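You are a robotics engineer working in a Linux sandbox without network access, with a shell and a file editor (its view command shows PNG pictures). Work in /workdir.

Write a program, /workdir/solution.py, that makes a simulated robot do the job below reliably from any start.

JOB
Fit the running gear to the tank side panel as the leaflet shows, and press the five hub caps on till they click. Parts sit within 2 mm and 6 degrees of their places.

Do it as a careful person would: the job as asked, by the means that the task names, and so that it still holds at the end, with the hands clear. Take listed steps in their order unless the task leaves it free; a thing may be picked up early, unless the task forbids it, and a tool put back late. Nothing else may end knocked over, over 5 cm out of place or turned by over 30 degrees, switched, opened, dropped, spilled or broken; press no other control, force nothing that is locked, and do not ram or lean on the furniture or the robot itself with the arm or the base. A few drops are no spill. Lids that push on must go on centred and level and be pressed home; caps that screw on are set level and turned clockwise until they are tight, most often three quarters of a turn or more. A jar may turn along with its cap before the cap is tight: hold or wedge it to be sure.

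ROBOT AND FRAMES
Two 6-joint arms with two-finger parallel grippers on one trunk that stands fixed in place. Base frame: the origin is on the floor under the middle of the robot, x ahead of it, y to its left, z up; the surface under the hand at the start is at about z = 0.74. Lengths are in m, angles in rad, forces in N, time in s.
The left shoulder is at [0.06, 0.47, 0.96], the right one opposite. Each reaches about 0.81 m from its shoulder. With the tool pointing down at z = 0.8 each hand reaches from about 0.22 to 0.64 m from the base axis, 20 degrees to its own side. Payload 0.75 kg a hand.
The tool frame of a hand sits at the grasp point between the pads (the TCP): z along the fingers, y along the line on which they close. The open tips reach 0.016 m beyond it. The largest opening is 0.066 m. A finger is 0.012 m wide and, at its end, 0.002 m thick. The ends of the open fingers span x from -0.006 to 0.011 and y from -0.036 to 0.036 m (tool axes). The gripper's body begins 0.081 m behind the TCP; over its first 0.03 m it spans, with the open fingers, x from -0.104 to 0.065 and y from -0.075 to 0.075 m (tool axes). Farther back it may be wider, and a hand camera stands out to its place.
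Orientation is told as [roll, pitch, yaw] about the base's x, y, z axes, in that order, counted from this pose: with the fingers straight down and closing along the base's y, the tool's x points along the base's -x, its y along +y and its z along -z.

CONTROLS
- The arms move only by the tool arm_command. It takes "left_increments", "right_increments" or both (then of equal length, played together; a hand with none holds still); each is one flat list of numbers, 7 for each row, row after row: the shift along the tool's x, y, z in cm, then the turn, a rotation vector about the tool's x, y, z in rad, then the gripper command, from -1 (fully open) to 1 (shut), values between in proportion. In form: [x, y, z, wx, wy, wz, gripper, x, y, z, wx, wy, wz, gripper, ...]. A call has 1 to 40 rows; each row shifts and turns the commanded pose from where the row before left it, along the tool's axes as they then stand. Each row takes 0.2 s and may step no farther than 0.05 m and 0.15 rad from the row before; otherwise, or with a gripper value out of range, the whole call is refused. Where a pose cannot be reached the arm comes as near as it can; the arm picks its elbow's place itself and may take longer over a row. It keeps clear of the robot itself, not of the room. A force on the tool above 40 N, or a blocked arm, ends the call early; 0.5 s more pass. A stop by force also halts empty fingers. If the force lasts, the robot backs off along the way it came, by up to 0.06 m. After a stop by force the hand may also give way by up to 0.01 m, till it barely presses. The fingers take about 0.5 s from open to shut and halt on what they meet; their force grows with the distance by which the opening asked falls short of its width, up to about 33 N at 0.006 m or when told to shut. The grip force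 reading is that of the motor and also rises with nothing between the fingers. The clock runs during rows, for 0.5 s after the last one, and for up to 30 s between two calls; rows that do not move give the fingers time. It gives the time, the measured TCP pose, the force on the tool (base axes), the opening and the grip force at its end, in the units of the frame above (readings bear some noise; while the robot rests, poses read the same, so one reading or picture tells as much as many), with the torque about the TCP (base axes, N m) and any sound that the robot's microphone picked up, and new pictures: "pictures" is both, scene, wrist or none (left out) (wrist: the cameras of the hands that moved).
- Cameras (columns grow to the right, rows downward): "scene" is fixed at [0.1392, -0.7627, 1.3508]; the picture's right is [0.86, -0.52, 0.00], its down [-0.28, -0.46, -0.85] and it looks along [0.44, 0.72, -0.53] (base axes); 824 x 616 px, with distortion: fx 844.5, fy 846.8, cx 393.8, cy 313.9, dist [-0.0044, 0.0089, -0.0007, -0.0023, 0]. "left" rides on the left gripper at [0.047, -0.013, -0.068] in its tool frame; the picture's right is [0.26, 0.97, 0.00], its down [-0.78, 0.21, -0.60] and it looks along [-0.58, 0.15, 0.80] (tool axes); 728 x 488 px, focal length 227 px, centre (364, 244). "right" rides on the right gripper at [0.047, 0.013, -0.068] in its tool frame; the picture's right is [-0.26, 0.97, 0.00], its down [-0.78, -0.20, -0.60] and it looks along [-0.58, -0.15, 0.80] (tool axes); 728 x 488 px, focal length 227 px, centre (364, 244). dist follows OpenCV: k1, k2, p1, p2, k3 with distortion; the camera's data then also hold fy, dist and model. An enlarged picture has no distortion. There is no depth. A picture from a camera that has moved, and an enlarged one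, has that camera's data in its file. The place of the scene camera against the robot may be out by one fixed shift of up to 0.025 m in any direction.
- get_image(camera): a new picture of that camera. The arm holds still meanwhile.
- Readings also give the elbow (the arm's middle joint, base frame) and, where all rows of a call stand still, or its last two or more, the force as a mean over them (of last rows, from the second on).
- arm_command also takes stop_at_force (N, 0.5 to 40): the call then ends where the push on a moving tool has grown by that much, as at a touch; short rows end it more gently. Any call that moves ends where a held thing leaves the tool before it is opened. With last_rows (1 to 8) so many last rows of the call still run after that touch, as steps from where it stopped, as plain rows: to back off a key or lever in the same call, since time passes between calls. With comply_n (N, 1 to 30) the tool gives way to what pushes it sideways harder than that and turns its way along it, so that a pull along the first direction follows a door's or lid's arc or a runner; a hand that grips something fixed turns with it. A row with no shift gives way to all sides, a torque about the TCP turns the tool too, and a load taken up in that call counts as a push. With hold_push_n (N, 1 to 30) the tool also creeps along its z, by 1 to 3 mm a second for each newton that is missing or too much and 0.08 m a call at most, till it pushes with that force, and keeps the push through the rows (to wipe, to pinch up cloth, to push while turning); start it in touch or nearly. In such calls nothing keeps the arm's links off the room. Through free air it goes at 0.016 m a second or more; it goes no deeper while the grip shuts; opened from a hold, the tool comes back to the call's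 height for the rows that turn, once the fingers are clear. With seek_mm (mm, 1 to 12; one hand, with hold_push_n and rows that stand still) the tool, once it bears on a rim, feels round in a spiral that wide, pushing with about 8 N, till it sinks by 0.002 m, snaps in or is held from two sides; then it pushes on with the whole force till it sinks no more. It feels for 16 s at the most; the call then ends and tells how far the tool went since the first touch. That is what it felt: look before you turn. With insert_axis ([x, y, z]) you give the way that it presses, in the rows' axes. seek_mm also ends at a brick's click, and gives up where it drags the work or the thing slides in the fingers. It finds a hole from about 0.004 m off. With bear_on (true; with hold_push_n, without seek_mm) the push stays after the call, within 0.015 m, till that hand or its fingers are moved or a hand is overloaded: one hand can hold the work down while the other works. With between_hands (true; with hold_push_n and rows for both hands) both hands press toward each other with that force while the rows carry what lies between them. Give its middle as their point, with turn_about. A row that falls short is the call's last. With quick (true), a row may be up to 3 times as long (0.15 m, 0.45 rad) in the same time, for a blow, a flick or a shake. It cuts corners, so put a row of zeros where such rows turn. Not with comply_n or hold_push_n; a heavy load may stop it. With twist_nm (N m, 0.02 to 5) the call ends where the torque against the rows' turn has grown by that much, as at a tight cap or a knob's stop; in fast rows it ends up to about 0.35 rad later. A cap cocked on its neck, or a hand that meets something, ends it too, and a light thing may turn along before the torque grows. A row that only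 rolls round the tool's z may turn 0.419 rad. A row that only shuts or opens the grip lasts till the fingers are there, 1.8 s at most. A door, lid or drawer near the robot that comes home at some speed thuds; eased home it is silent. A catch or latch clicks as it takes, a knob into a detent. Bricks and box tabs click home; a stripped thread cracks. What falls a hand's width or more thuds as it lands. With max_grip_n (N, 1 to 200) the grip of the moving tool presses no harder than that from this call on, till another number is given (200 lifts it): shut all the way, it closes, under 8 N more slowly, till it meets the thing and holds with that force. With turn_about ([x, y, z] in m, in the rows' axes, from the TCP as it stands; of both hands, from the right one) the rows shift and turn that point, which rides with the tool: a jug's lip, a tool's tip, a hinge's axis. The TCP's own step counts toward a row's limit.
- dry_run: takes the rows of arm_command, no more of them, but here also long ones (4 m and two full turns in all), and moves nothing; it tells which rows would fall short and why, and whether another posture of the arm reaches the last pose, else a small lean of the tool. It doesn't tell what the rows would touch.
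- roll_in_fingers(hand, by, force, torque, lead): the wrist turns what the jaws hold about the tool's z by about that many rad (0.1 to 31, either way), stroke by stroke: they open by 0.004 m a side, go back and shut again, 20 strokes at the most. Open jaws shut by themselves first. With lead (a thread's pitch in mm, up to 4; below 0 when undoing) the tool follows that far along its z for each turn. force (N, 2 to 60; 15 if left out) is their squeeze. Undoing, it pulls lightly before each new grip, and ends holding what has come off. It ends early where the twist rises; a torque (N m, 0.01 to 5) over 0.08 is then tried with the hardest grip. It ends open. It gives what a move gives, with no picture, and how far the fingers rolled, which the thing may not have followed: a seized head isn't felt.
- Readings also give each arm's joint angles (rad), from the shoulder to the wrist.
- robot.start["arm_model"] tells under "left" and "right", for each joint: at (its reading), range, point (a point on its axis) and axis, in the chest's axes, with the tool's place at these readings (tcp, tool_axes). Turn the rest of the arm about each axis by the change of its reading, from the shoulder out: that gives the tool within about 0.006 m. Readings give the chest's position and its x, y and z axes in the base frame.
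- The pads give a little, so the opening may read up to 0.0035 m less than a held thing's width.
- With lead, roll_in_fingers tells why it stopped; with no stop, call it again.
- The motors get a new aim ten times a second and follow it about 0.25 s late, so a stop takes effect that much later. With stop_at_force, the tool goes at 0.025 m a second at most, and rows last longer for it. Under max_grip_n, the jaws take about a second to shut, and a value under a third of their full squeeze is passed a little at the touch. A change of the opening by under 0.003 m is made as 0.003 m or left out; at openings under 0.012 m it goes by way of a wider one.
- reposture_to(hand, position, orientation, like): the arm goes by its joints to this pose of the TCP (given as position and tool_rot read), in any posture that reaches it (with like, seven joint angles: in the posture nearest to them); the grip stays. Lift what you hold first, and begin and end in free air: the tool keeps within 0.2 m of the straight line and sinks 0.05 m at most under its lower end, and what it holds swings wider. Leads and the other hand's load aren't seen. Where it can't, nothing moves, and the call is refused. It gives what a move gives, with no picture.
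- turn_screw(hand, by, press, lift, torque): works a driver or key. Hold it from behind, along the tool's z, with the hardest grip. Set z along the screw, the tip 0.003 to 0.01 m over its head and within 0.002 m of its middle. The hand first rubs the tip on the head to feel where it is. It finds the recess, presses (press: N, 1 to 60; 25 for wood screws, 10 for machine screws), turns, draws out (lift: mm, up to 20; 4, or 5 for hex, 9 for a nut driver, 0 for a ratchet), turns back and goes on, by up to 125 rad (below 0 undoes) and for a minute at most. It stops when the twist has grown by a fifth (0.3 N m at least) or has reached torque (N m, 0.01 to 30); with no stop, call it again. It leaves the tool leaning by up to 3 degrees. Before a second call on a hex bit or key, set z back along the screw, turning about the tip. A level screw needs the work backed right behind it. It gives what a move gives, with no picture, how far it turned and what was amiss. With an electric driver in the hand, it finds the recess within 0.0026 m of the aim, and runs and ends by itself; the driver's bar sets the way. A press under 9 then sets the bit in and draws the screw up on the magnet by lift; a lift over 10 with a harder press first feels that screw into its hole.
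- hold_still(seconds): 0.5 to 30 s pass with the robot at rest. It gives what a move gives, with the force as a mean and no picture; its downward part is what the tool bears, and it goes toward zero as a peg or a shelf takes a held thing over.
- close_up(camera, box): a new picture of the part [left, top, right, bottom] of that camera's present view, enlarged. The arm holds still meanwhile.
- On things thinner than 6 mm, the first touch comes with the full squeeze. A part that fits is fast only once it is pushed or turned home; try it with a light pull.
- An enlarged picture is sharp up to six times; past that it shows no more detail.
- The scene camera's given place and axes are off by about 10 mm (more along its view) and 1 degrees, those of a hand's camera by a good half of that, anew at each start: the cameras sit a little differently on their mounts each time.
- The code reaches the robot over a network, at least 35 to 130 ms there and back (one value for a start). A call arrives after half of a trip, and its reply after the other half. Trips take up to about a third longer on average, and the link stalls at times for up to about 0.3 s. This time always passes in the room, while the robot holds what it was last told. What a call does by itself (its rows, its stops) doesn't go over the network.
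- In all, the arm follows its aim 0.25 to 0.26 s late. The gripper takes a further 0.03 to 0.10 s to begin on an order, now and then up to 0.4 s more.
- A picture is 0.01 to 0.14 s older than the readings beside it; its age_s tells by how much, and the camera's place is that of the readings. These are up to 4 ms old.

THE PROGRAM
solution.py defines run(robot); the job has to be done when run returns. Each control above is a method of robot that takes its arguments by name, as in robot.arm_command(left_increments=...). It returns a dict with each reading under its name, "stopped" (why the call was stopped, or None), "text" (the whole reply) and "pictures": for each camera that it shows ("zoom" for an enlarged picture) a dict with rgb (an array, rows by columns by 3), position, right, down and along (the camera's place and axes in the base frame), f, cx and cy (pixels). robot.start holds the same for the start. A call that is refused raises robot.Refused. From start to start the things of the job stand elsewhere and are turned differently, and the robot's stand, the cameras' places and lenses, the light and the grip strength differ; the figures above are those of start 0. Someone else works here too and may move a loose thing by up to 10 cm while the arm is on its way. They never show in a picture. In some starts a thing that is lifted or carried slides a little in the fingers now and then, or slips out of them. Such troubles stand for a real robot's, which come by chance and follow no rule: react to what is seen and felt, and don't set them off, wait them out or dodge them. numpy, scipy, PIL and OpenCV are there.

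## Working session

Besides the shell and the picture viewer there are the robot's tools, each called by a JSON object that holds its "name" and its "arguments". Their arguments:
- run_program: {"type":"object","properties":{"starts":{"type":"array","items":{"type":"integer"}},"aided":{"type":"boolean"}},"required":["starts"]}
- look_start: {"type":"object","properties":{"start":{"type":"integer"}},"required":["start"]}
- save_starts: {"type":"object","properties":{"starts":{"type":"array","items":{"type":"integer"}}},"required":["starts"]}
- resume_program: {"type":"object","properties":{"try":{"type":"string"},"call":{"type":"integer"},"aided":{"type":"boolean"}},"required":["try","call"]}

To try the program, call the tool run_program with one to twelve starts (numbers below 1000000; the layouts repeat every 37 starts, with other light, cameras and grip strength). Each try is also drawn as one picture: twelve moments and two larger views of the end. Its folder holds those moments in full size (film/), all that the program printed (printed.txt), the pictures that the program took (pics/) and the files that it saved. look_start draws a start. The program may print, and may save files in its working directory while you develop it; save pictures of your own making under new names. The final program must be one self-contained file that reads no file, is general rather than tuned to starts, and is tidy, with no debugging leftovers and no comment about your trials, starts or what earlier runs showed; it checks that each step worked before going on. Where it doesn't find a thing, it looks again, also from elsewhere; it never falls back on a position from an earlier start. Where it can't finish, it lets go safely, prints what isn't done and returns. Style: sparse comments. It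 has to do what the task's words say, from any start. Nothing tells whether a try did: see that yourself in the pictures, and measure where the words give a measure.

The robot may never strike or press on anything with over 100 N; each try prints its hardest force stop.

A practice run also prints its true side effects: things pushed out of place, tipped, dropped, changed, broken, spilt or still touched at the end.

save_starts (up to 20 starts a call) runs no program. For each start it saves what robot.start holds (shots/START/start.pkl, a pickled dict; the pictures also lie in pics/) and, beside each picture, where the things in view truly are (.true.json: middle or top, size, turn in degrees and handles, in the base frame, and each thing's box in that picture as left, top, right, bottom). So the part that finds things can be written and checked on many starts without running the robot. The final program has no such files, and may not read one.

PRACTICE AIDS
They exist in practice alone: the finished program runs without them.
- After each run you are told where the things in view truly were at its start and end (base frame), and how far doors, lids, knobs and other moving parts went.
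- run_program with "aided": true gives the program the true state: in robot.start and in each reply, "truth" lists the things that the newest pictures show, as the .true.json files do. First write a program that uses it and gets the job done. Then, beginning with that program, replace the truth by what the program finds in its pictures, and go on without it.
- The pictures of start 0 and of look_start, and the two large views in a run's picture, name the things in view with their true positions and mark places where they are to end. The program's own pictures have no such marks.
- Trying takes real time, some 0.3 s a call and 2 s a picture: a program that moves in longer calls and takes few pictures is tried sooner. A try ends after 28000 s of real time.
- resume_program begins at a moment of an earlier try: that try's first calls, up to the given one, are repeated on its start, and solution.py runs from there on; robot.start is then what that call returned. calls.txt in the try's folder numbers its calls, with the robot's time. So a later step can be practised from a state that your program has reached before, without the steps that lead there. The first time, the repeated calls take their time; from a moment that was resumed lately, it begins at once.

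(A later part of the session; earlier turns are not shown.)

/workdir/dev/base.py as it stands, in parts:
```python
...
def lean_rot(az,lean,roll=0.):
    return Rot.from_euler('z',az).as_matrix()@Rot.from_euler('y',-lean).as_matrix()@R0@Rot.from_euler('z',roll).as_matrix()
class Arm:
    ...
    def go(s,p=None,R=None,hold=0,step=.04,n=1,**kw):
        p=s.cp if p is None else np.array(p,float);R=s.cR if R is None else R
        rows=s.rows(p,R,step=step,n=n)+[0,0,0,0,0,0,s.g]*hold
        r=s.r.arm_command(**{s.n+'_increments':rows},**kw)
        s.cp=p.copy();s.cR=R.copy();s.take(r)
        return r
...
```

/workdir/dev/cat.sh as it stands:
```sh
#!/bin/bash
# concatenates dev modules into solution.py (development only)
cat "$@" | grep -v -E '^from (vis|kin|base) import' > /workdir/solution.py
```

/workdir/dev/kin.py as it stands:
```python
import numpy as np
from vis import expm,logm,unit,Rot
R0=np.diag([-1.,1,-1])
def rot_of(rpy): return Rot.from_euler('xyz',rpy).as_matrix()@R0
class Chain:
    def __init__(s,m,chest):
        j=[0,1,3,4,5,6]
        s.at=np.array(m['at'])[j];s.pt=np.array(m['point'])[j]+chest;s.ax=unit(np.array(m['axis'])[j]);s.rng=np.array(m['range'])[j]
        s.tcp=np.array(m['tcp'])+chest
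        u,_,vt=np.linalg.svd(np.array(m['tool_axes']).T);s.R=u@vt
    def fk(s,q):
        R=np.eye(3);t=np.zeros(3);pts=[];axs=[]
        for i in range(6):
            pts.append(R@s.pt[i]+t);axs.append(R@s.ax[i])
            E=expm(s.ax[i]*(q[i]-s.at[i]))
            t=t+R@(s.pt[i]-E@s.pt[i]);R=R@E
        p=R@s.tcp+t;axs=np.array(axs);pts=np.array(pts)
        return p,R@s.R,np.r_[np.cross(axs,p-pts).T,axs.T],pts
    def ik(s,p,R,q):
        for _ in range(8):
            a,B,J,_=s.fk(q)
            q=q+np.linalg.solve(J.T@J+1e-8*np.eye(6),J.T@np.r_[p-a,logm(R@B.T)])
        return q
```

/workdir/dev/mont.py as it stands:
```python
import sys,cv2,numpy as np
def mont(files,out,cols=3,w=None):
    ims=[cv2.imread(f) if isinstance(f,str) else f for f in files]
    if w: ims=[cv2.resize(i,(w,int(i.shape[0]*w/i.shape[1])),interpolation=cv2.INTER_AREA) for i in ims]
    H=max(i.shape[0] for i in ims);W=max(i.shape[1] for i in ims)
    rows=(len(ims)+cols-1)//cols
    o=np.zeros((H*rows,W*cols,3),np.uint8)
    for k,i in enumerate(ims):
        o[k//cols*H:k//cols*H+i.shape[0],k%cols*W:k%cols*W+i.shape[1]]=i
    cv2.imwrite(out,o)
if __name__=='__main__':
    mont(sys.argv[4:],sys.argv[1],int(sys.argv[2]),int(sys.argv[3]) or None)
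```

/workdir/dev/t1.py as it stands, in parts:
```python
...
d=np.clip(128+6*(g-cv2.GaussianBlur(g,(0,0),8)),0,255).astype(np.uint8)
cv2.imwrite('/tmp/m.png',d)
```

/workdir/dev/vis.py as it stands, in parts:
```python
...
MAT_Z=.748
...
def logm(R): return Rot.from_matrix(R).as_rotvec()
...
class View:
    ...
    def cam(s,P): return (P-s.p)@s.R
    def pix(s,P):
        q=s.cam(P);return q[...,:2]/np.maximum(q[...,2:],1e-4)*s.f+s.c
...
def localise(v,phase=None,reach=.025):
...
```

{"name": "run_program", "arguments": {"starts": [36], "aided": true}}

```text
start 36: the program ran to its end; ended at 230 s after 396 calls; force stops 0; side effects: none; picture: runs/007_start36/film.png
truly, at the start (base frame, m): rubber-tyred road wheel middle [0.603, -0.336, 0.759], turned 32.0 degrees; steel-rimmed road wheel middle [0.475, 0.009, 0.759], turned -18.0 degrees; steel-rimmed road wheel middle [0.487, -0.308, 0.759], turned -72.0 degrees; steel-rimmed road wheel middle [0.612, 0.33, 0.759], turned -78.0 degrees; rubber-tyred road wheel middle [0.355, -0.123, 0.759], turned 12.0 degrees; final drive cover middle [0.468, 0.23, 0.753], turned -19.0 degrees; drive wheel middle [0.488, -0.15, 0.758], turned -84.0 degrees; small idler wheel middle [0.603, -0.458, 0.75], turned -136.0 degrees; hub cap middle [0.376, 0.006, 0.754], turned -111.0 degrees; hub cap middle [0.484, 0.316, 0.754], turned 158.0 degrees; hub cap middle [0.437, -0.202, 0.754], turned 104.0 degrees; hub cap middle [0.323, 0.151, 0.746], turned -110.0 degrees; hub cap middle [0.519, -0.216, 0.754], turned -38.0 degrees; wheels project board middle [0.485, 0.0, 0.746], turned -90.0 degrees; tank side panel middle [0.557, 0.0, 0.766], turned -90.0 degrees
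truly, at the end (base frame, m): rubber-tyred road wheel middle [0.603, -0.336, 0.759], turned 32.0 degrees; steel-rimmed road wheel middle [0.475, 0.009, 0.759], turned -18.0 degrees; steel-rimmed road wheel middle [0.487, -0.308, 0.759], turned -72.0 degrees; steel-rimmed road wheel middle [0.612, 0.33, 0.759], turned -78.0 degrees; rubber-tyred road wheel middle [0.355, -0.123, 0.759], turned 12.0 degrees; final drive cover middle [0.468, 0.23, 0.753], turned -19.0 degrees; drive wheel middle [0.488, -0.15, 0.758], turned -84.0 degrees; small idler wheel middle [0.603, -0.458, 0.75], turned -136.0 degrees; hub cap middle [0.376, 0.006, 0.754], turned -111.0 degrees; hub cap middle [0.484, 0.316, 0.754], turned 158.0 degrees; hub cap middle [0.437, -0.202, 0.754], turned 104.0 degrees; hub cap middle [0.323, 0.151, 0.746], turned -110.0 degrees; hub cap middle [0.519, -0.216, 0.754], turned -38.0 degrees; wheels project board middle [0.485, 0.0, 0.746], turned -90.0 degrees; tank side panel middle [0.557, 0.0, 0.766], turned -90.0 degrees
```

```bash
cd /workdir; python3 -c "import matplotlib" ; cat > dev/t4.py <<'E'
import sys,pickle,time
sys.path.insert(0,'dev')
from vis import *
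from kin import *
np.set_printoptions(suppress=True,linewidth=200,precision=1)
log,am=pickle.load(open('runs/007_start36/log.pkl','rb'))
ch=Chain(am['left'],np.array([0,0,.96]))
e0=log[0];q0=ch.ik(e0['p'],e0['R'],e0['q'])
Rc=e0['R'].T@e0['cam'][1];pc=e0['R'].T@(e0['cam'][0]-e0['p'])
# true pose expressed through nominal mount
d=np.array([[.26,.97,0],[-.78,.21,-.6],[-.58,.15,.8]]).T;u,_,vt=np.linalg.svd(d);Rc=u@vt;pc=np.array([.047,-.013,-.068])
rows=[]
for e in log:
    R=e['cam'][1]@Rc.T;p=e['cam'][0]-R@pc
    rows.append((e['tag'],e['qc'],ch.ik(e['p'],e['R'],e['q']),ch.ik(p,R,e['q']),e['F'],ch.fk(e['q'])[2].T@np.r_[e['F'],e['T']]))
import cv2
img=np.full((1200,1500,3),255,np.uint8)
off=np.mean([r[3]-r[2] for r in rows],0)
for j in range(6):
    S=[1,.6,.8,1,1,1][j]*3500*(2 if j==0 else 1)*(.8 if j in(1,) else 1)
    y0=100+200*j
    mid=(max(r[1][j] for r in rows)+min(r[1][j] for r in rows))/2
    for k,col in ((1,(0,0,0)),(2,(255,0,0)),(3,(0,0,255))):
        pts=np.array([(10+i*7.5,y0-(r[k][j]-(off[j] if k==3 else 0)-mid)*S) for i,r in enumerate(rows)])
        cv2.polylines(img,[(pts*16).astype(np.int32)],False,col,1,cv2.LINE_AA,4)
    cv2.putText(img,f'j{j} 10mrad={S/100:.0f}px',(1300,y0-70),0,.5,(0,0,0))
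    X=np.array([r[1][j]-r[2][j] for r in rows]);Y=np.array([r[5][j] for r in rows])
    print(j,'stiff',np.polyfit(X,Y,1),'range',X.min()*1e3,X.max()*1e3)
cv2.imwrite('/tmp/m.png',img)
side=pickle.load(open('runs/007_start36/side.pkl','rb'))
from mont import mont
mont([np.clip(s[2]['rgb'][...,::-1].astype(float)**.6*9,0,255).astype(np.uint8) for s in side[:2]],'/tmp/m2.png',2)
E
python3 dev/t4.py
```

```text
0 stiff [-20.8   0. ] range -2.7423091938377775 4.956933325015234
1 stiff [-71.5  -0.7] range -39.79102481528274 2.80692975985819
2 stiff [-40.    0.7] range 1.7392904865101144 33.62192505507955
3 stiff [2.9 0. ] range -13.756696913742484 3.7994671930720765
4 stiff [-63.7  -0.6] range -22.580848782705274 -2.6350661019696187
5 stiff [-3.  0.] range -5.399804787264267 14.322390640343206Traceback (most recent call last):
  File "<string>", line 1, in <module>
    import matplotlib
ModuleNotFoundError: No module named 'matplotlib'
```

View /tmp/m.png

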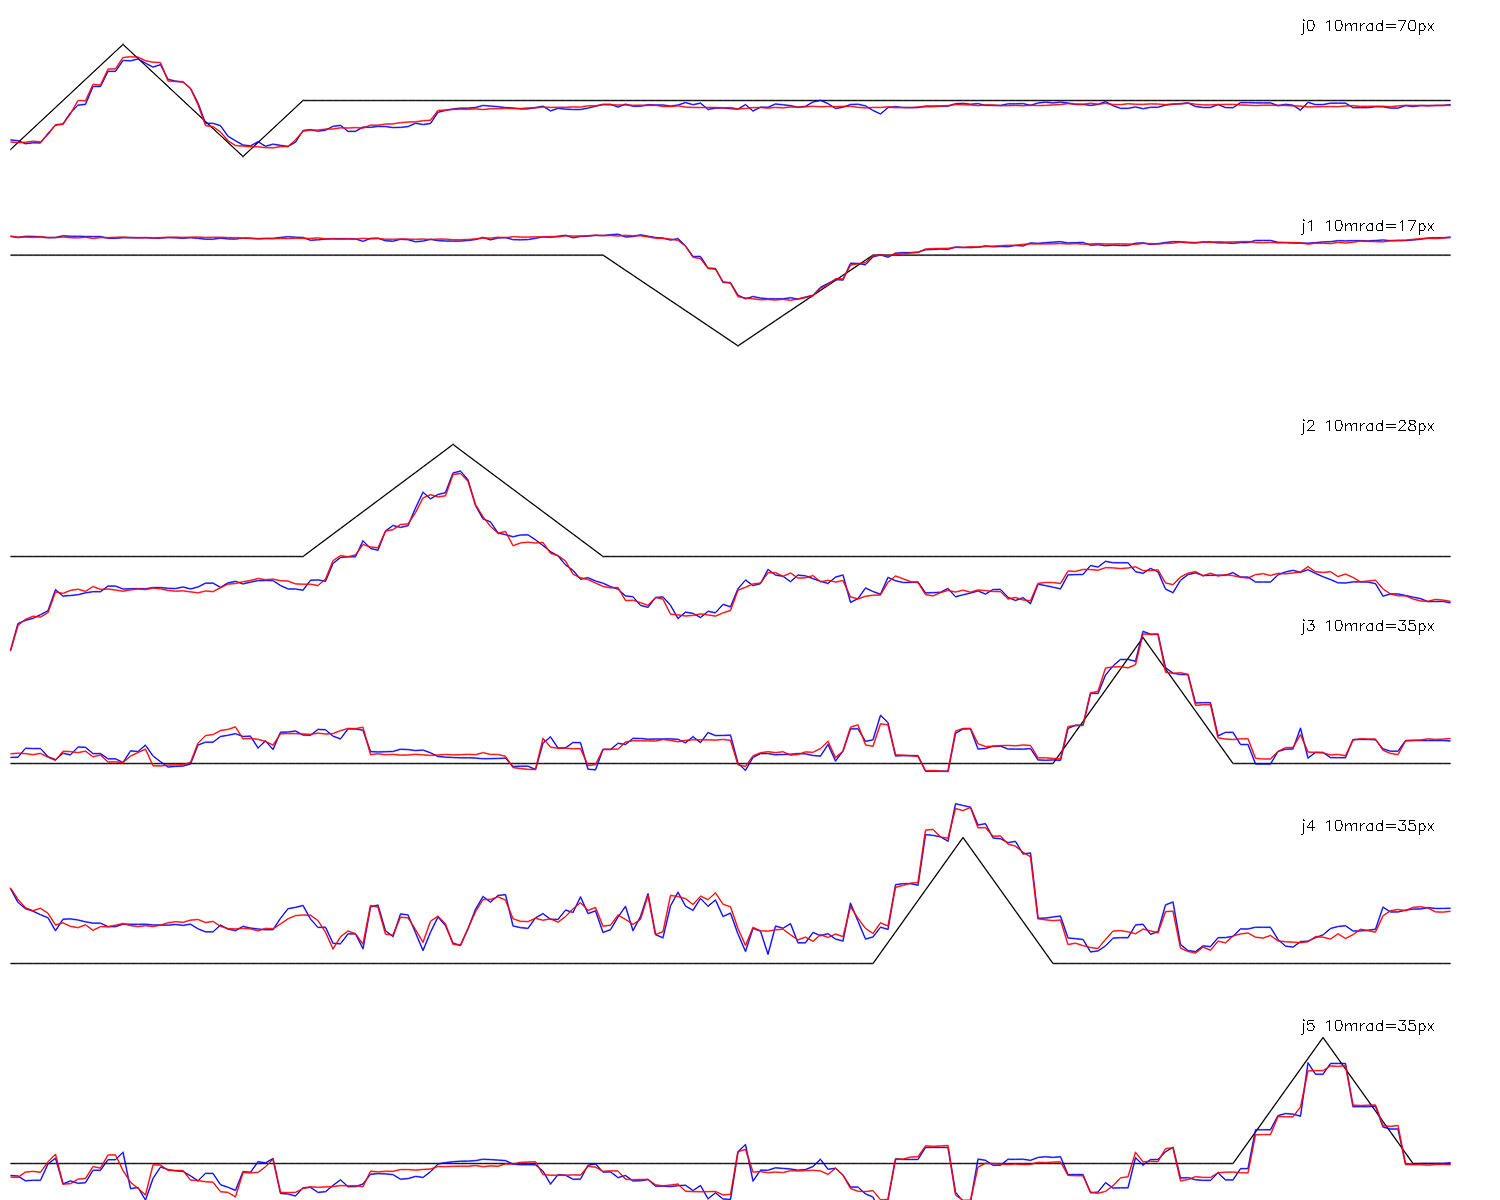

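View /tmp/m2.png

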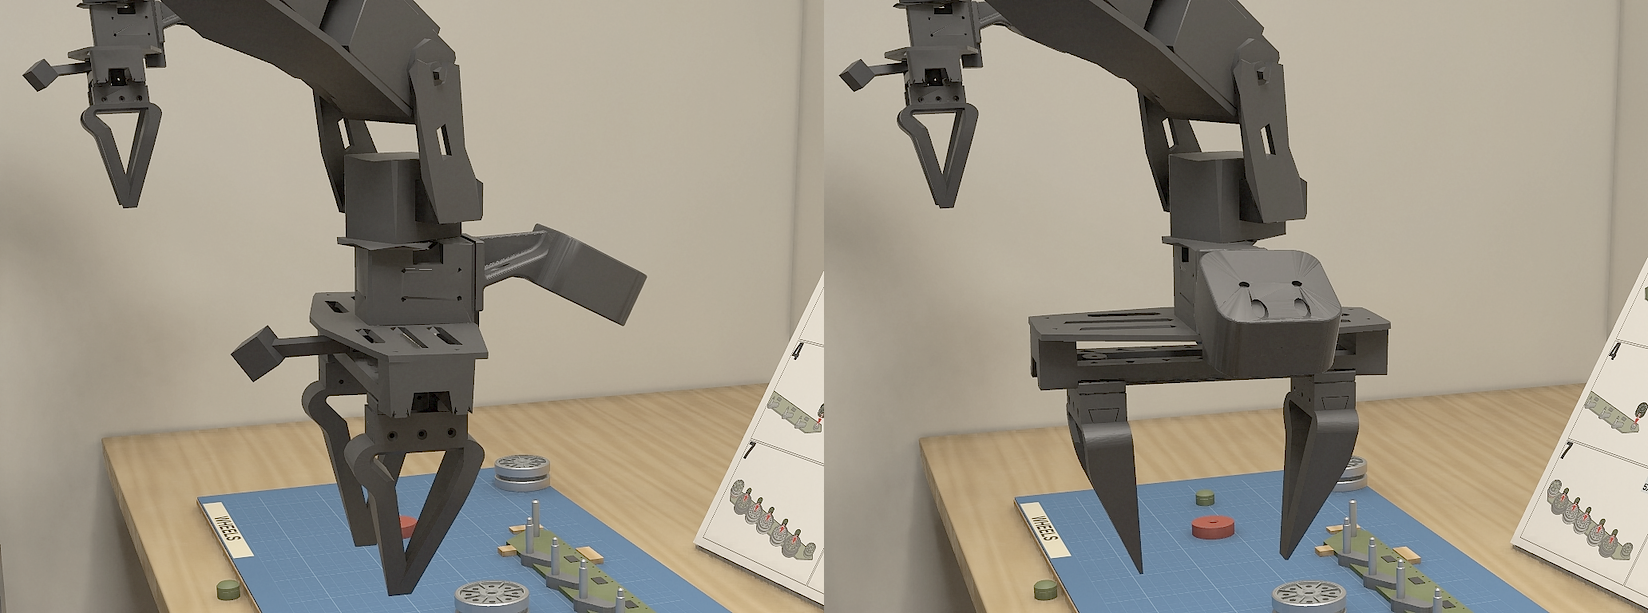

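```bash
cd /workdir; cat >> dev/t4.py <<'E'
az=np.arctan2(.03-.47,.535-.06);F=Rot.from_euler('z',az).as_matrix()
for i,e in enumerate(log):
    if i<14 or i>160:
        R=e['cam'][1]@Rc.T;p=e['cam'][0]-R@pc;c,Rcm,_,_=ch.fk(e['qc'])
        print(i,e['tag'],'t',e['t'],'true-cmd rad,tan,z',F.T@(p-c)*1000,'read-cmd',F.T@(e['p']-c)*1000,'rot',F.T@logm(e['R']@Rcm.T)*1000,'q',e['q']*1000)
E
python3 dev/t4.py | tail -n +7
```

```text
0 0 t 6.3 true-cmd rad,tan,z [ 9.5 -2.5  5.4] read-cmd [ 4.  -1.1  3.4] rot [-0.  -1.  -3.8] q [ 749.  890. 1000.    2.  752.   -3.]
1 0 t 7.3 true-cmd rad,tan,z [ 7.6 -1.8  2.5] read-cmd [ 2.1 -0.4  0.6] rot [ 0.   4.  -2.8] q [ 749.  890. 1009.    2.  749.   -3.]
2 0 t 8.3 true-cmd rad,tan,z [ 7.5 -1.2  1.9] read-cmd [ 2.1  0.2 -0.1] rot [-1.7  4.  -1.8] q [ 749.  890. 1011.    2.  747.   -3.]
3 0 t 9.3 true-cmd rad,tan,z [ 7.3 -0.6  1.6] read-cmd [ 2.   0.7 -0.3] rot [-1.7  4.  -0.8] q [ 749.  890. 1011.    2.  745.   -3.]
4 0 t 10.3 true-cmd rad,tan,z [7.3 0.1 1.5] read-cmd [ 1.8  1.4 -0.5] rot [-1.7  4.   0.2] q [ 749.  890. 1012.    2.  745.   -3.]
5 0 t 11.4 true-cmd rad,tan,z [7.1 0.2 1.3] read-cmd [ 1.7  1.5 -0.6] rot [-1.7  4.   3.2] q [ 750.  890. 1012.    2.  745.    0.]
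6 0 t 12.5 true-cmd rad,tan,z [ 5.7  0.  -1.2] read-cmd [ 0.3  1.5 -3.2] rot [-1.7  8.   4.2] q [ 752.  888. 1019.    0.  742.    2.]
7 0 t 13.5 true-cmd rad,tan,z [ 5.7  0.3 -1.3] read-cmd [ 0.2  1.8 -3.3] rot [ 0.1 10.  -0.8] q [ 752.  890. 1021.    3.  742.   -7.]
8 0 t 14.5 true-cmd rad,tan,z [ 5.6 -0.  -1.3] read-cmd [ 0.1  1.4 -3.2] rot [ 0.1 10.  -0.8] q [ 754.  890. 1021.    3.  742.   -7.]
9 0 t 15.6 true-cmd rad,tan,z [ 5.6 -0.6 -1.4] read-cmd [ 0.1  1.1 -3.3] rot [-1.7 10.  -0.8] q [ 756.  890. 1021.    3.  742.   -5.]
10 0 t 16.6 true-cmd rad,tan,z [ 5.6  0.1 -1.4] read-cmd [ 0.   1.7 -3.4] rot [-1.7 10.   0.2] q [ 756.  888. 1021.    3.  742.   -5.]
11 0 t 17.6 true-cmd rad,tan,z [ 5.5 -0.6 -1.5] read-cmd [-0.   0.9 -3.5] rot [-1.7 10.   1.2] q [ 757.  888. 1021.    2.  742.   -2.]
12 0 t 18.7 true-cmd rad,tan,z [ 5.5  0.  -1.5] read-cmd [ 0.   1.6 -3.5] rot [-1.6 10.   2.2] q [ 757.  888. 1021.    2.  742.   -2.]
13 0 t 19.7 true-cmd rad,tan,z [ 5.5 -0.6 -1.5] read-cmd [-0.2  1.  -3.5] rot [-1.6 10.   3.2] q [ 759.  888. 1021.    0.  742.    2.]
161 3 t 173.2 true-cmd rad,tan,z [ 5.2 -1.2 -1.3] read-cmd [-0.4  0.1 -2.9] rot [-0.5  8.  -1.2] q [ 754.  887. 1026.    9.  737.   -3.]
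162 3 t 174.2 true-cmd rad,tan,z [ 5.2 -1.6 -1.3] read-cmd [-0.4 -0.1 -2.9] rot [-3.3  8.  -1.2] q [ 754.  887. 1026.    7.  737.   -3.]
163 3 t 175.3 true-cmd rad,tan,z [ 4.9 -2.  -1.4] read-cmd [-0.7 -0.5 -3.1] rot [-6.1  9.  -0.2] q [ 754.  887. 1026.    7.  738.   -3.]
164 5 t 176.3 true-cmd rad,tan,z [ 5.  -1.9 -1.3] read-cmd [-0.7 -0.5 -3. ] rot [-2.9 10.  -1.9] q [ 754.  887. 1026.    7.  738.   -3.]
165 5 t 177.3 true-cmd rad,tan,z [ 5.  -1.9 -1.3] read-cmd [-0.7 -0.5 -3. ] rot [-1.5 10.  -4.5] q [ 754.  887. 1026.    7.  738.   -3.]
166 5 t 178.4 true-cmd rad,tan,z [ 4.9 -1.2 -1.3] read-cmd [-0.5  0.2 -3.2] rot [-0.1 10.   0.9] q [ 754.  887. 1026.    2.  738.    7.]
167 5 t 179.4 true-cmd rad,tan,z [ 4.9 -1.2 -1.3] read-cmd [-0.5  0.2 -3.2] rot [ 1.3 10.  -1.8] q [ 754.  887. 1026.    2.  738.    7.]
168 5 t 180.5 true-cmd rad,tan,z [ 4.9 -1.2 -1.3] read-cmd [-0.5  0.2 -3.2] rot [ 2.7 10.  -4.4] q [ 754.  887. 1025.    2.  740.    7.]
169 5 t 181.5 true-cmd rad,tan,z [ 5.  -1.4 -1.2] read-cmd [-0.4  0.  -3.1] rot [-1.1  7.9 -1.9] q [ 754.  887. 1026.    3.  738.   12.]
170 5 t 182.6 true-cmd rad,tan,z [ 5.1 -1.6 -1.2] read-cmd [-0.3 -0.2 -3.2] rot [-0.6  6.9 -4. ] q [ 754.  887. 1026.    3.  738.   12.]
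171 5 t 183.6 true-cmd rad,tan,z [ 5.  -1.5 -1.3] read-cmd [-0.4 -0.1 -3.2] rot [ 0.9  6.9 -6.7] q [ 754.  887. 1026.    3.  738.   12.]
172 5 t 184.6 true-cmd rad,tan,z [ 5.  -2.  -1.4] read-cmd [-0.5 -0.5 -3.1] rot [-3.   7.7 -7.2] q [ 754.  887. 1026.    7.  738.   16.]
173 5 t 185.7 true-cmd rad,tan,z [ 4.5 -1.3 -1.6] read-cmd [-0.7 -0.  -3.4] rot [-0.8  8.7 -0.3] q [ 754.  887. 1026.    3.  740.   26.]
174 5 t 186.7 true-cmd rad,tan,z [ 4.7 -1.3 -1.4] read-cmd [-0.6 -0.  -3.2] rot [ 0.6  8.7 -5. ] q [ 754.  887. 1025.    3.  740.   26.]
175 5 t 187.8 true-cmd rad,tan,z [ 4.8 -1.3 -1.3] read-cmd [-0.5 -0.  -3.1] rot [ 2.1  8.7 -7.6] q [ 754.  887. 1025.    2.  740.   26.]
176 5 t 188.8 true-cmd rad,tan,z [ 4.8 -1.2 -1.2] read-cmd [-0.5  0.  -3. ] rot [ 0.6  9.7 -3. ] q [ 754.  887. 1025.    2.  740.   28.]
177 5 t 189.8 true-cmd rad,tan,z [ 5.  -1.2 -1.2] read-cmd [-0.4  0.  -3. ] rot [-0.8  9.7 -0.3] q [ 754.  887. 1025.    2.  740.   28.]
178 5 t 190.9 true-cmd rad,tan,z [ 5.  -1.2 -1.1] read-cmd [-0.4  0.  -2.9] rot [-2.2  9.7  2.3] q [ 754.  887. 1025.    2.  740.   28.]
179 5 t 191.9 true-cmd rad,tan,z [ 5.1 -1.8 -1.1] read-cmd [-0.3 -0.3 -3. ] rot [-2.7  8.8 -3.6] q [ 754.  887. 1023.    5.  740.   16.]
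180 5 t 192.9 true-cmd rad,tan,z [ 5.2 -1.8 -1.1] read-cmd [-0.3 -0.3 -3. ] rot [-4.1  8.8 -0.9] q [ 754.  887. 1023.    7.  740.   16.]
181 5 t 194.0 true-cmd rad,tan,z [ 5.2 -1.8 -1. ] read-cmd [-0.3 -0.3 -2.9] rot [-5.6  8.8  1.7] q [ 754.  887. 1023.    7.  740.   16.]
182 5 t 195.0 true-cmd rad,tan,z [ 5.2 -1.8 -1. ] read-cmd [-0.2 -0.3 -2.9] rot [-7.   8.8  4.4] q [ 754.  887. 1023.    7.  740.   16.]
183 5 t 196.0 true-cmd rad,tan,z [ 5.3 -1.4 -0.2] read-cmd [-0.1  0.  -2. ] rot [-3.1 10.9  0.9] q [ 754.  888. 1019.    3.  747.   10.]
184 5 t 197.0 true-cmd rad,tan,z [ 5.4 -1.3 -0.1] read-cmd [-0.   0.2 -1.9] rot [-3.6 10.   3. ] q [ 754.  888. 1018.    2.  747.   10.]
185 5 t 198.1 true-cmd rad,tan,z [ 5.5 -1.3 -0.1] read-cmd [-0.   0.2 -1.9] rot [-5.1 10.   5.6] q [ 754.  888. 1018.    2.  747.   10.]
186 5 t 199.1 true-cmd rad,tan,z [ 5.5 -1.8 -0. ] read-cmd [ 0.  -0.4 -1.8] rot [-4.7 10.   0.2] q [ 754.  888. 1018.    7.  747.   -2.]
187 5 t 200.2 true-cmd rad,tan,z [ 5.6 -1.8 -0. ] read-cmd [ 0.1 -0.3 -1.8] rot [-6.1 10.   2.8] q [ 754.  888. 1018.    7.  747.   -2.]
188 6 t 203.2 true-cmd rad,tan,z [ 5.7 -1.9 -0. ] read-cmd [ 0.2 -0.4 -1.9] rot [-6.1 10.   2.8] q [ 754.  888. 1018.    7.  747.   -2.]
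189 6 t 206.3 true-cmd rad,tan,z [ 5.8 -1.9 -0.1] read-cmd [ 0.3 -0.4 -2. ] rot [-6.1 10.   2.8] q [ 754.  888. 1018.    7.  747.   -2.]
190 6 t 209.3 true-cmd rad,tan,z [ 5.8 -1.9 -0.2] read-cmd [ 0.3 -0.4 -2.1] rot [-6.1 10.   2.8] q [ 754.  888. 1016.    7.  747.   -2.]
191 6 t 212.4 true-cmd rad,tan,z [ 5.9 -1.9 -0.2] read-cmd [ 0.3 -0.4 -2.1] rot [-6.1 10.   2.8] q [ 754.  890. 1016.    7.  745.   -2.]
192 6 t 215.4 true-cmd rad,tan,z [ 5.9 -1.9 -0.3] read-cmd [ 0.4 -0.5 -2.2] rot [-6.1 10.   2.8] q [ 754.  890. 1016.    7.  745.   -2.]
```

```bash
cd /workdir
cat > dev/collect3.py <<'E'
def run(robot):
    A={'left':Arm(robot,'left'),'right':Arm(robot,'right')}
    log=[]
    T=robot.start['truth']
    bx,by=[t for t in T if 'board' in t['name']][0]['centre'][:2]
    ph=np.array([bx%.05,by%.05])
    def look(a,tag,P,size):
        pic=robot.get_image(camera=a.n)['pictures'][a.n]
        v=View(pic);r=localise(v,ph)
        if r is None or min(r['fit'])<.8: print('bad',tag); return
        v.p,v.R=r['p'],r['R']
        c=v.pix(np.array(P));h=max(61,size*v.f/v.cam(np.array(P))[2])
        x0=int(np.clip(c[0]-h,0,728-2*h));y0=int(np.clip(c[1]-h*.67,0,488-h*1.34))
        z=robot.close_up(camera=a.n,box=[x0,y0,int(x0+2*h),int(y0+1.34*h)])['pictures']['zoom']
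        log.append(dict(tag=tag,P=P,p=v.p,R=v.R,pic=pic,zoom=z,arm=a.n))
    jobs=[(t['name']+str(t['tilt']),t['centre'],t['size'][0]) for t in T if t['size'][0]<.06]
    jobs+=[('pin%d'%i,[bx+.0725+dx,by+y,.775],.03) for i,(dx,y) in enumerate([(.005,.168),(-.017,.115),(-.017,.06),(-.017,0),(-.017,-.06),(-.017,-.115),(.005,-.168)])]
    for n,sg in (('left',1),('right',-1)):
        a=A[n];o=A['right' if sg>0 else 'left']
        o.go([.27,-sg*.38,1.02],lean_rot(0,0))
        for tag,P,size in jobs:
            if (P[1]>0)!=(sg>0): continue
            P=np.array(P);d=P[:2]-[.06,sg*.47];az=np.arctan2(d[1],d[0]);u=np.r_[d/np.linalg.norm(d),0];d=np.linalg.norm(d)
            if d<.57:
                a.go(P*[1,1,0]+u*.02+[0,0,.825],lean_rot(az,0),hold=1);look(a,tag+' top',P,size)
            if d<.66:
                a.go(P*[1,1,0]-u*.02+[0,0,.825],lean_rot(az,.55),hold=1);look(a,tag+' side',P,size)
            if 'pin' in tag:
                a.go(P*[1,1,0]-u*.03+[0,0,.825],lean_rot(az+sg*.5,.5),hold=1);look(a,tag+' side2',P,size)
        a.go([.36,sg*.2,.98],lean_rot(0,0))
    pickle.dump(log,open('log.pkl','wb'))
E
dev/cat.sh dev/vis.py dev/kin.py dev/base.py dev/collect3.py
```

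```text
(no output)
```

{"name": "run_program", "arguments": {"starts": [18], "aided": true}}

```text
start 18: the program ran to its end; ended at 101 s after 136 calls; force stops 0; side effects: none; picture: runs/008_start18/film.png
truly, at the start (base frame, m): rubber-tyred road wheel middle [0.489, -0.37, 0.759], turned 21.0 degrees; steel-rimmed road wheel middle [0.34, 0.303, 0.759], turned 6.0 degrees; steel-rimmed road wheel middle [0.425, -0.48, 0.751], turned -48.0 degrees; steel-rimmed road wheel middle [0.347, 0.19, 0.759], turned -166.0 degrees; rubber-tyred road wheel middle [0.383, 0.042, 0.759], turned 28.0 degrees; final drive cover middle [0.515, 0.324, 0.753], turned 53.0 degrees; drive wheel middle [0.283, -0.122, 0.758], turned -58.0 degrees; small idler wheel middle [0.458, -0.295, 0.758], turned -115.0 degrees; hub cap middle [0.559, 0.098, 0.746], turned 100.0 degrees; hub cap middle [0.366, -0.107, 0.754], turned 6.0 degrees; hub cap middle [0.268, 0.043, 0.754], turned -74.0 degrees; hub cap middle [0.279, -0.345, 0.754], turned 60.0 degrees; hub cap middle [0.513, 0.057, 0.754], turned -54.0 degrees; tank side panel middle [0.457, -0.05, 0.766], turned -90.0 degrees; wheels project board middle [0.385, -0.05, 0.746], turned -90.0 degrees; wheels leaflet middle [0.688, -0.056, 0.873], turned -85.0 degrees
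truly, at the end (base frame, m): rubber-tyred road wheel middle [0.489, -0.37, 0.759], turned 21.0 degrees; steel-rimmed road wheel middle [0.425, -0.48, 0.751], turned -48.0 degrees; rubber-tyred road wheel middle [0.383, 0.042, 0.759], turned 28.0 degrees; final drive cover middle [0.515, 0.324, 0.753], turned 53.0 degrees; drive wheel middle [0.283, -0.122, 0.758], turned -58.0 degrees; small idler wheel middle [0.458, -0.295, 0.758], turned -115.0 degrees; hub cap middle [0.559, 0.098, 0.746], turned 100.0 degrees; hub cap middle [0.366, -0.107, 0.754], turned 6.0 degrees; hub cap middle [0.268, 0.043, 0.754], turned -74.0 degrees; hub cap middle [0.279, -0.345, 0.754], turned 60.0 degrees; hub cap middle [0.513, 0.057, 0.754], turned -54.0 degrees; duster middle [0.481, -0.712, 0.756], its own corners [[0.423, -0.776, 0.741], [0.383, -0.704, 0.743], [0.567, -0.694, 0.741], [0.547, -0.781, 0.741]], 27% lying open
```

```bash
cd /workdir; python3 - <<'E'
import pickle,sys,cv2
sys.path.insert(0,'dev')
from mont import mont
log=pickle.load(open('runs/008_start18/log.pkl','rb'))
print([(i,e['tag']) for i,e in enumerate(log)])
seen=set();ims=[]
for e in log:
    if e['tag'] in seen: continue
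    seen.add(e['tag']);im=e['zoom']['rgb'][...,::-1].copy();cv2.putText(im,e['tag'],(5,25),0,.9,(255,255,255),2);ims.append((e['tag'],im))
mont([i for t,i in ims if 'pin' not in t],'/tmp/m.png',4,480)
E
```

```text
[(0, 'steel-rimmed road wheel0 top'), (1, 'steel-rimmed road wheel0 side'), (2, 'steel-rimmed road wheel0 top'), (3, 'steel-rimmed road wheel0 side'), (4, 'rubber-tyred road wheel0 top'), (5, 'rubber-tyred road wheel0 side'), (6, 'final drive cover0 top'), (7, 'final drive cover0 side'), (8, 'hub cap180 side'), (9, 'hub cap0 top'), (10, 'hub cap0 side'), (11, 'hub cap0 side'), (12, 'pin0 top'), (13, 'pin0 side'), (14, 'pin0 side2'), (15, 'pin1 top'), (16, 'pin1 side'), (17, 'pin1 side2'), (18, 'pin2 side'), (19, 'pin2 side2'), (20, 'rubber-tyred road wheel0 top'), (21, 'rubber-tyred road wheel0 side'), (22, 'steel-rimmed road wheel0 top'), (23, 'steel-rimmed road wheel0 side'), (24, 'drive wheel0 top'), (25, 'drive wheel0 side'), (26, 'small idler wheel0 top'), (27, 'small idler wheel0 side'), (28, 'hub cap0 top'), (29, 'hub cap0 side'), (30, 'hub cap0 top'), (31, 'hub cap0 side'), (32, 'pin3 top'), (33, 'pin3 side'), (34, 'pin3 side2'), (35, 'pin4 top'), (36, 'pin4 side'), (37, 'pin4 side2'), (38, 'pin5 top'), (39, 'pin5 side'), (40, 'pin5 side2'), (41, 'pin6 top'), (42, 'pin6 side'), (43, 'pin6 side2')]
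```

View /tmp/m.png

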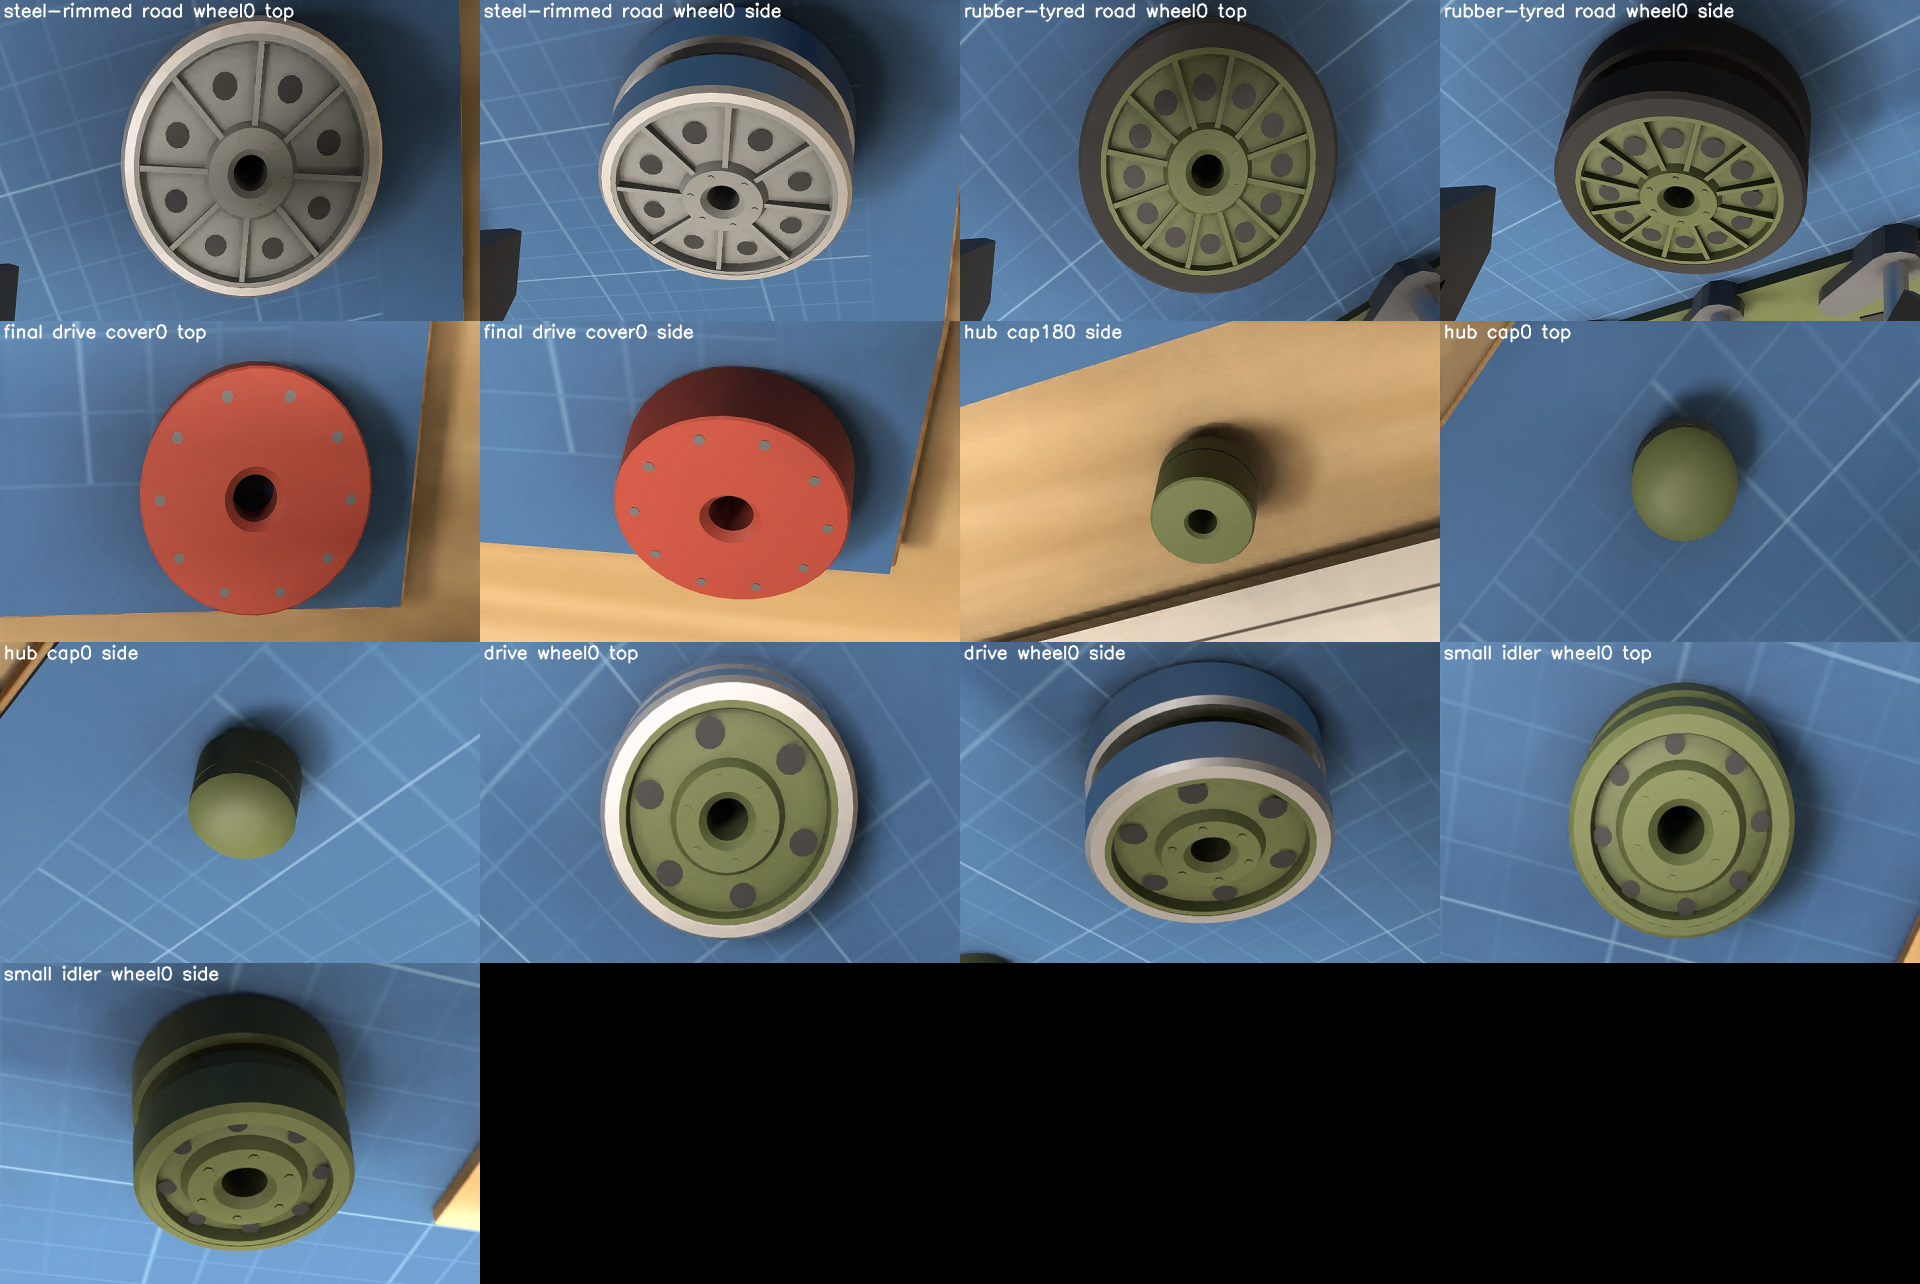

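```bash
cd /workdir; cat > dev/t5.py <<'E'
import sys,pickle,time
sys.path.insert(0,'dev')
from vis import *
from mont import mont
from scipy.optimize import minimize
np.set_printoptions(suppress=True,linewidth=200,precision=2)
log=pickle.load(open('runs/008_start18/log.pkl','rb'))
def zv(i):
    e=log[i];v=View(e['zoom']);v.p,v.R=e['p'],e['R']
    v.L=cv2.GaussianBlur(np.log(v.rgb.astype(np.float32)+15),(0,0),1.);return v
def samp(v,P):
    uv=v.pix(P).astype(np.float32);sh=uv.shape[:-1]
    return cv2.remap(v.L,uv.reshape(-1,sh[-1],2),None,cv2.INTER_LINEAR,borderMode=cv2.BORDER_REPLICATE).reshape(sh+(3,))
def prof(v,c,rs,z,an):
    P=np.stack([c[0]+rs[:,None]*np.cos(an),c[1]+rs[:,None]*np.sin(an),np.full((len(rs),len(an)),z)],-1)
    return samp(v,P)
if __name__=='__main__':
  out=[]
  for ids,R,Hh in (((0,1),.025,.022),((4,5),.026,.022),((6,7),.017,.01),((24,25),.02,.02),((26,27),.0155,.02),((9,10),.008,.012)):
    vs=[zv(i) for i in ids];c=np.array(log[ids[0]]['P'][:2]);an=np.linspace(0,2*np.pi,90,endpoint=False)
    rs=np.arange(.002,R+.002,.00005)
    def sc(x):
        return -sum((np.diff(prof(v,c+x[:2]*1e-3,rs[rs>R*.75],MAT_Z+Hh+x[2]*1e-3,an),axis=0).mean(1)**2).sum() for v in vs)
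    b=min((minimize(sc,[0,0,z],method='Nelder-Mead',options=dict(initial_simplex=np.r_[np.zeros((1,3)),np.eye(3)*.5]+[0,0,z])) for z in (0,-1,-2.5)),key=lambda r:r.fun)
    print(log[ids[0]]['tag'],b.x);c=c+b.x[:2]*1e-3
    # top view radial profile and side view on the axial plane
    v=vs[0];pr=prof(v,c,rs,MAT_Z+Hh,an);g=np.linalg.norm(np.diff(pr,axis=0).mean(1),axis=1)
    pk=[i for i in range(2,len(g)-2) if g[i]==g[i-2:i+3].max() and g[i]>.012]
    print('   top edges',[(round((rs[i]+.000025)*1e3,2),round(g[i]*100)) for i in pk])
    v=vs[1];a0=np.arctan2(*(v.p[:2]-c)[::-1]);zs=np.arange(-.002,Hh+.002,.00005);an=a0+np.linspace(-.8,.8,40)
    pr=np.array([prof(v,c,np.array([R]),MAT_Z+z,an)[0] for z in zs]);g=np.linalg.norm(np.diff(pr,axis=0).mean(1),axis=1)
    pk=[i for i in range(2,len(g)-2) if g[i]==g[i-2:i+3].max() and g[i]>.008]
    print('   side edges',[(round((zs[i]+.000025)*1e3,2),round(g[i]*100)) for i in pk],'elev',np.degrees(np.arctan2(v.p[2]-MAT_Z-Hh/2,np.linalg.norm(v.p[:2]-c)-R)))
  ims=[]
  for i in (13,14,16,17,33,39,42,41):
    ims.append(log[i]['zoom']['rgb'][...,::-1])
  mont(ims,'/tmp/m.png',4,480)
E
python3 dev/t5.py | sed 's/np.float64//g'
```

```text
steel-rimmed road wheel0 top [ 0.1  1.1 -0.2]
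   top edges [((2.33), 4), ((3.43), 19), ((4.53), 7), ((8.08), 7), ((9.28), 3), ((13.43), 2), ((13.98), 1), ((17.13), 2), ((17.78), 1), ((20.38), 5), ((21.18), 2), ((21.63), 15), ((22.68), 10), ((24.43), 13), ((25.13), 10)]
   side edges [((-0.73), 2), ((0.02), 7), ((7.67), 8), ((9.87), 8), ((12.37), 2), ((12.97), 8), ((20.72), 10), ((22.67), 8)] elev 55.66032799892289
rubber-tyred road wheel0 top [ 0.09  0.48 -0.09]
   top edges [((2.12), 3), ((3.38), 20), ((4.53), 9), ((8.03), 13), ((8.38), 3), ((9.13), 5), ((12.58), 1), ((12.88), 2), ((19.38), 6), ((20.08), 2), ((20.48), 19), ((21.53), 15), ((25.23), 3), ((25.93), 7)]
   side edges [((-0.18), 2), ((0.57), 7), ((8.22), 3), ((10.27), 5), ((13.47), 6), ((21.07), 13), ((23.02), 5)] elev 53.347892932753
final drive cover0 top [ 0.96  1.39 -0.31]
   top edges [((2.38), 4), ((3.28), 28), ((4.48), 6), ((16.68), 4), ((17.03), 12)]
   side edges [((-1.58), 1), ((-0.03), 6), ((0.27), 7), ((9.77), 20), ((10.52), 4)] elev 52.325135879214024
drive wheel0 top [-0.53  0.16  0.11]
   top edges [((2.53), 1), ((3.03), 10), ((3.38), 16), ((4.48), 9), ((8.03), 14), ((8.68), 5), ((9.23), 4), ((14.83), 4), ((15.03), 4), ((15.18), 4), ((15.68), 4), ((15.98), 21), ((16.98), 16), ((19.28), 17), ((19.98), 7)]
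   side edges [((0.22), 4), ((0.77), 8), ((7.42), 13), ((9.32), 14), ((10.92), 1), ((11.57), 4), ((12.57), 20), ((19.27), 13), ((20.97), 4)] elev 47.84854472494035
small idler wheel0 top [ 0.48 -0.26 -0.03]
   top edges [((2.53), 2), ((3.03), 12), ((3.43), 19), ((4.48), 11), ((8.03), 16), ((8.63), 3), ((9.23), 5), ((9.88), 1), ((11.38), 4), ((11.98), 3), ((12.48), 25), ((13.48), 2), ((13.68), 2), ((14.73), 8), ((15.58), 8), ((16.63), 1)]
   side edges [((0.22), 6), ((7.42), 11), ((8.52), 1), ((9.22), 11), ((10.47), 3), ((12.62), 5), ((19.22), 18), ((20.87), 5)] elev 46.849303162907205
hub cap0 top [-0.48  0.5  -3.54]
   top edges [((7.28), 3), ((8.43), 3), ((9.53), 1)]
   side edges [((-1.73), 1), ((-0.73), 4), ((-0.18), 4), ((5.82), 5), ((6.17), 4), ((8.67), 19)] elev 49.18104126690881
```

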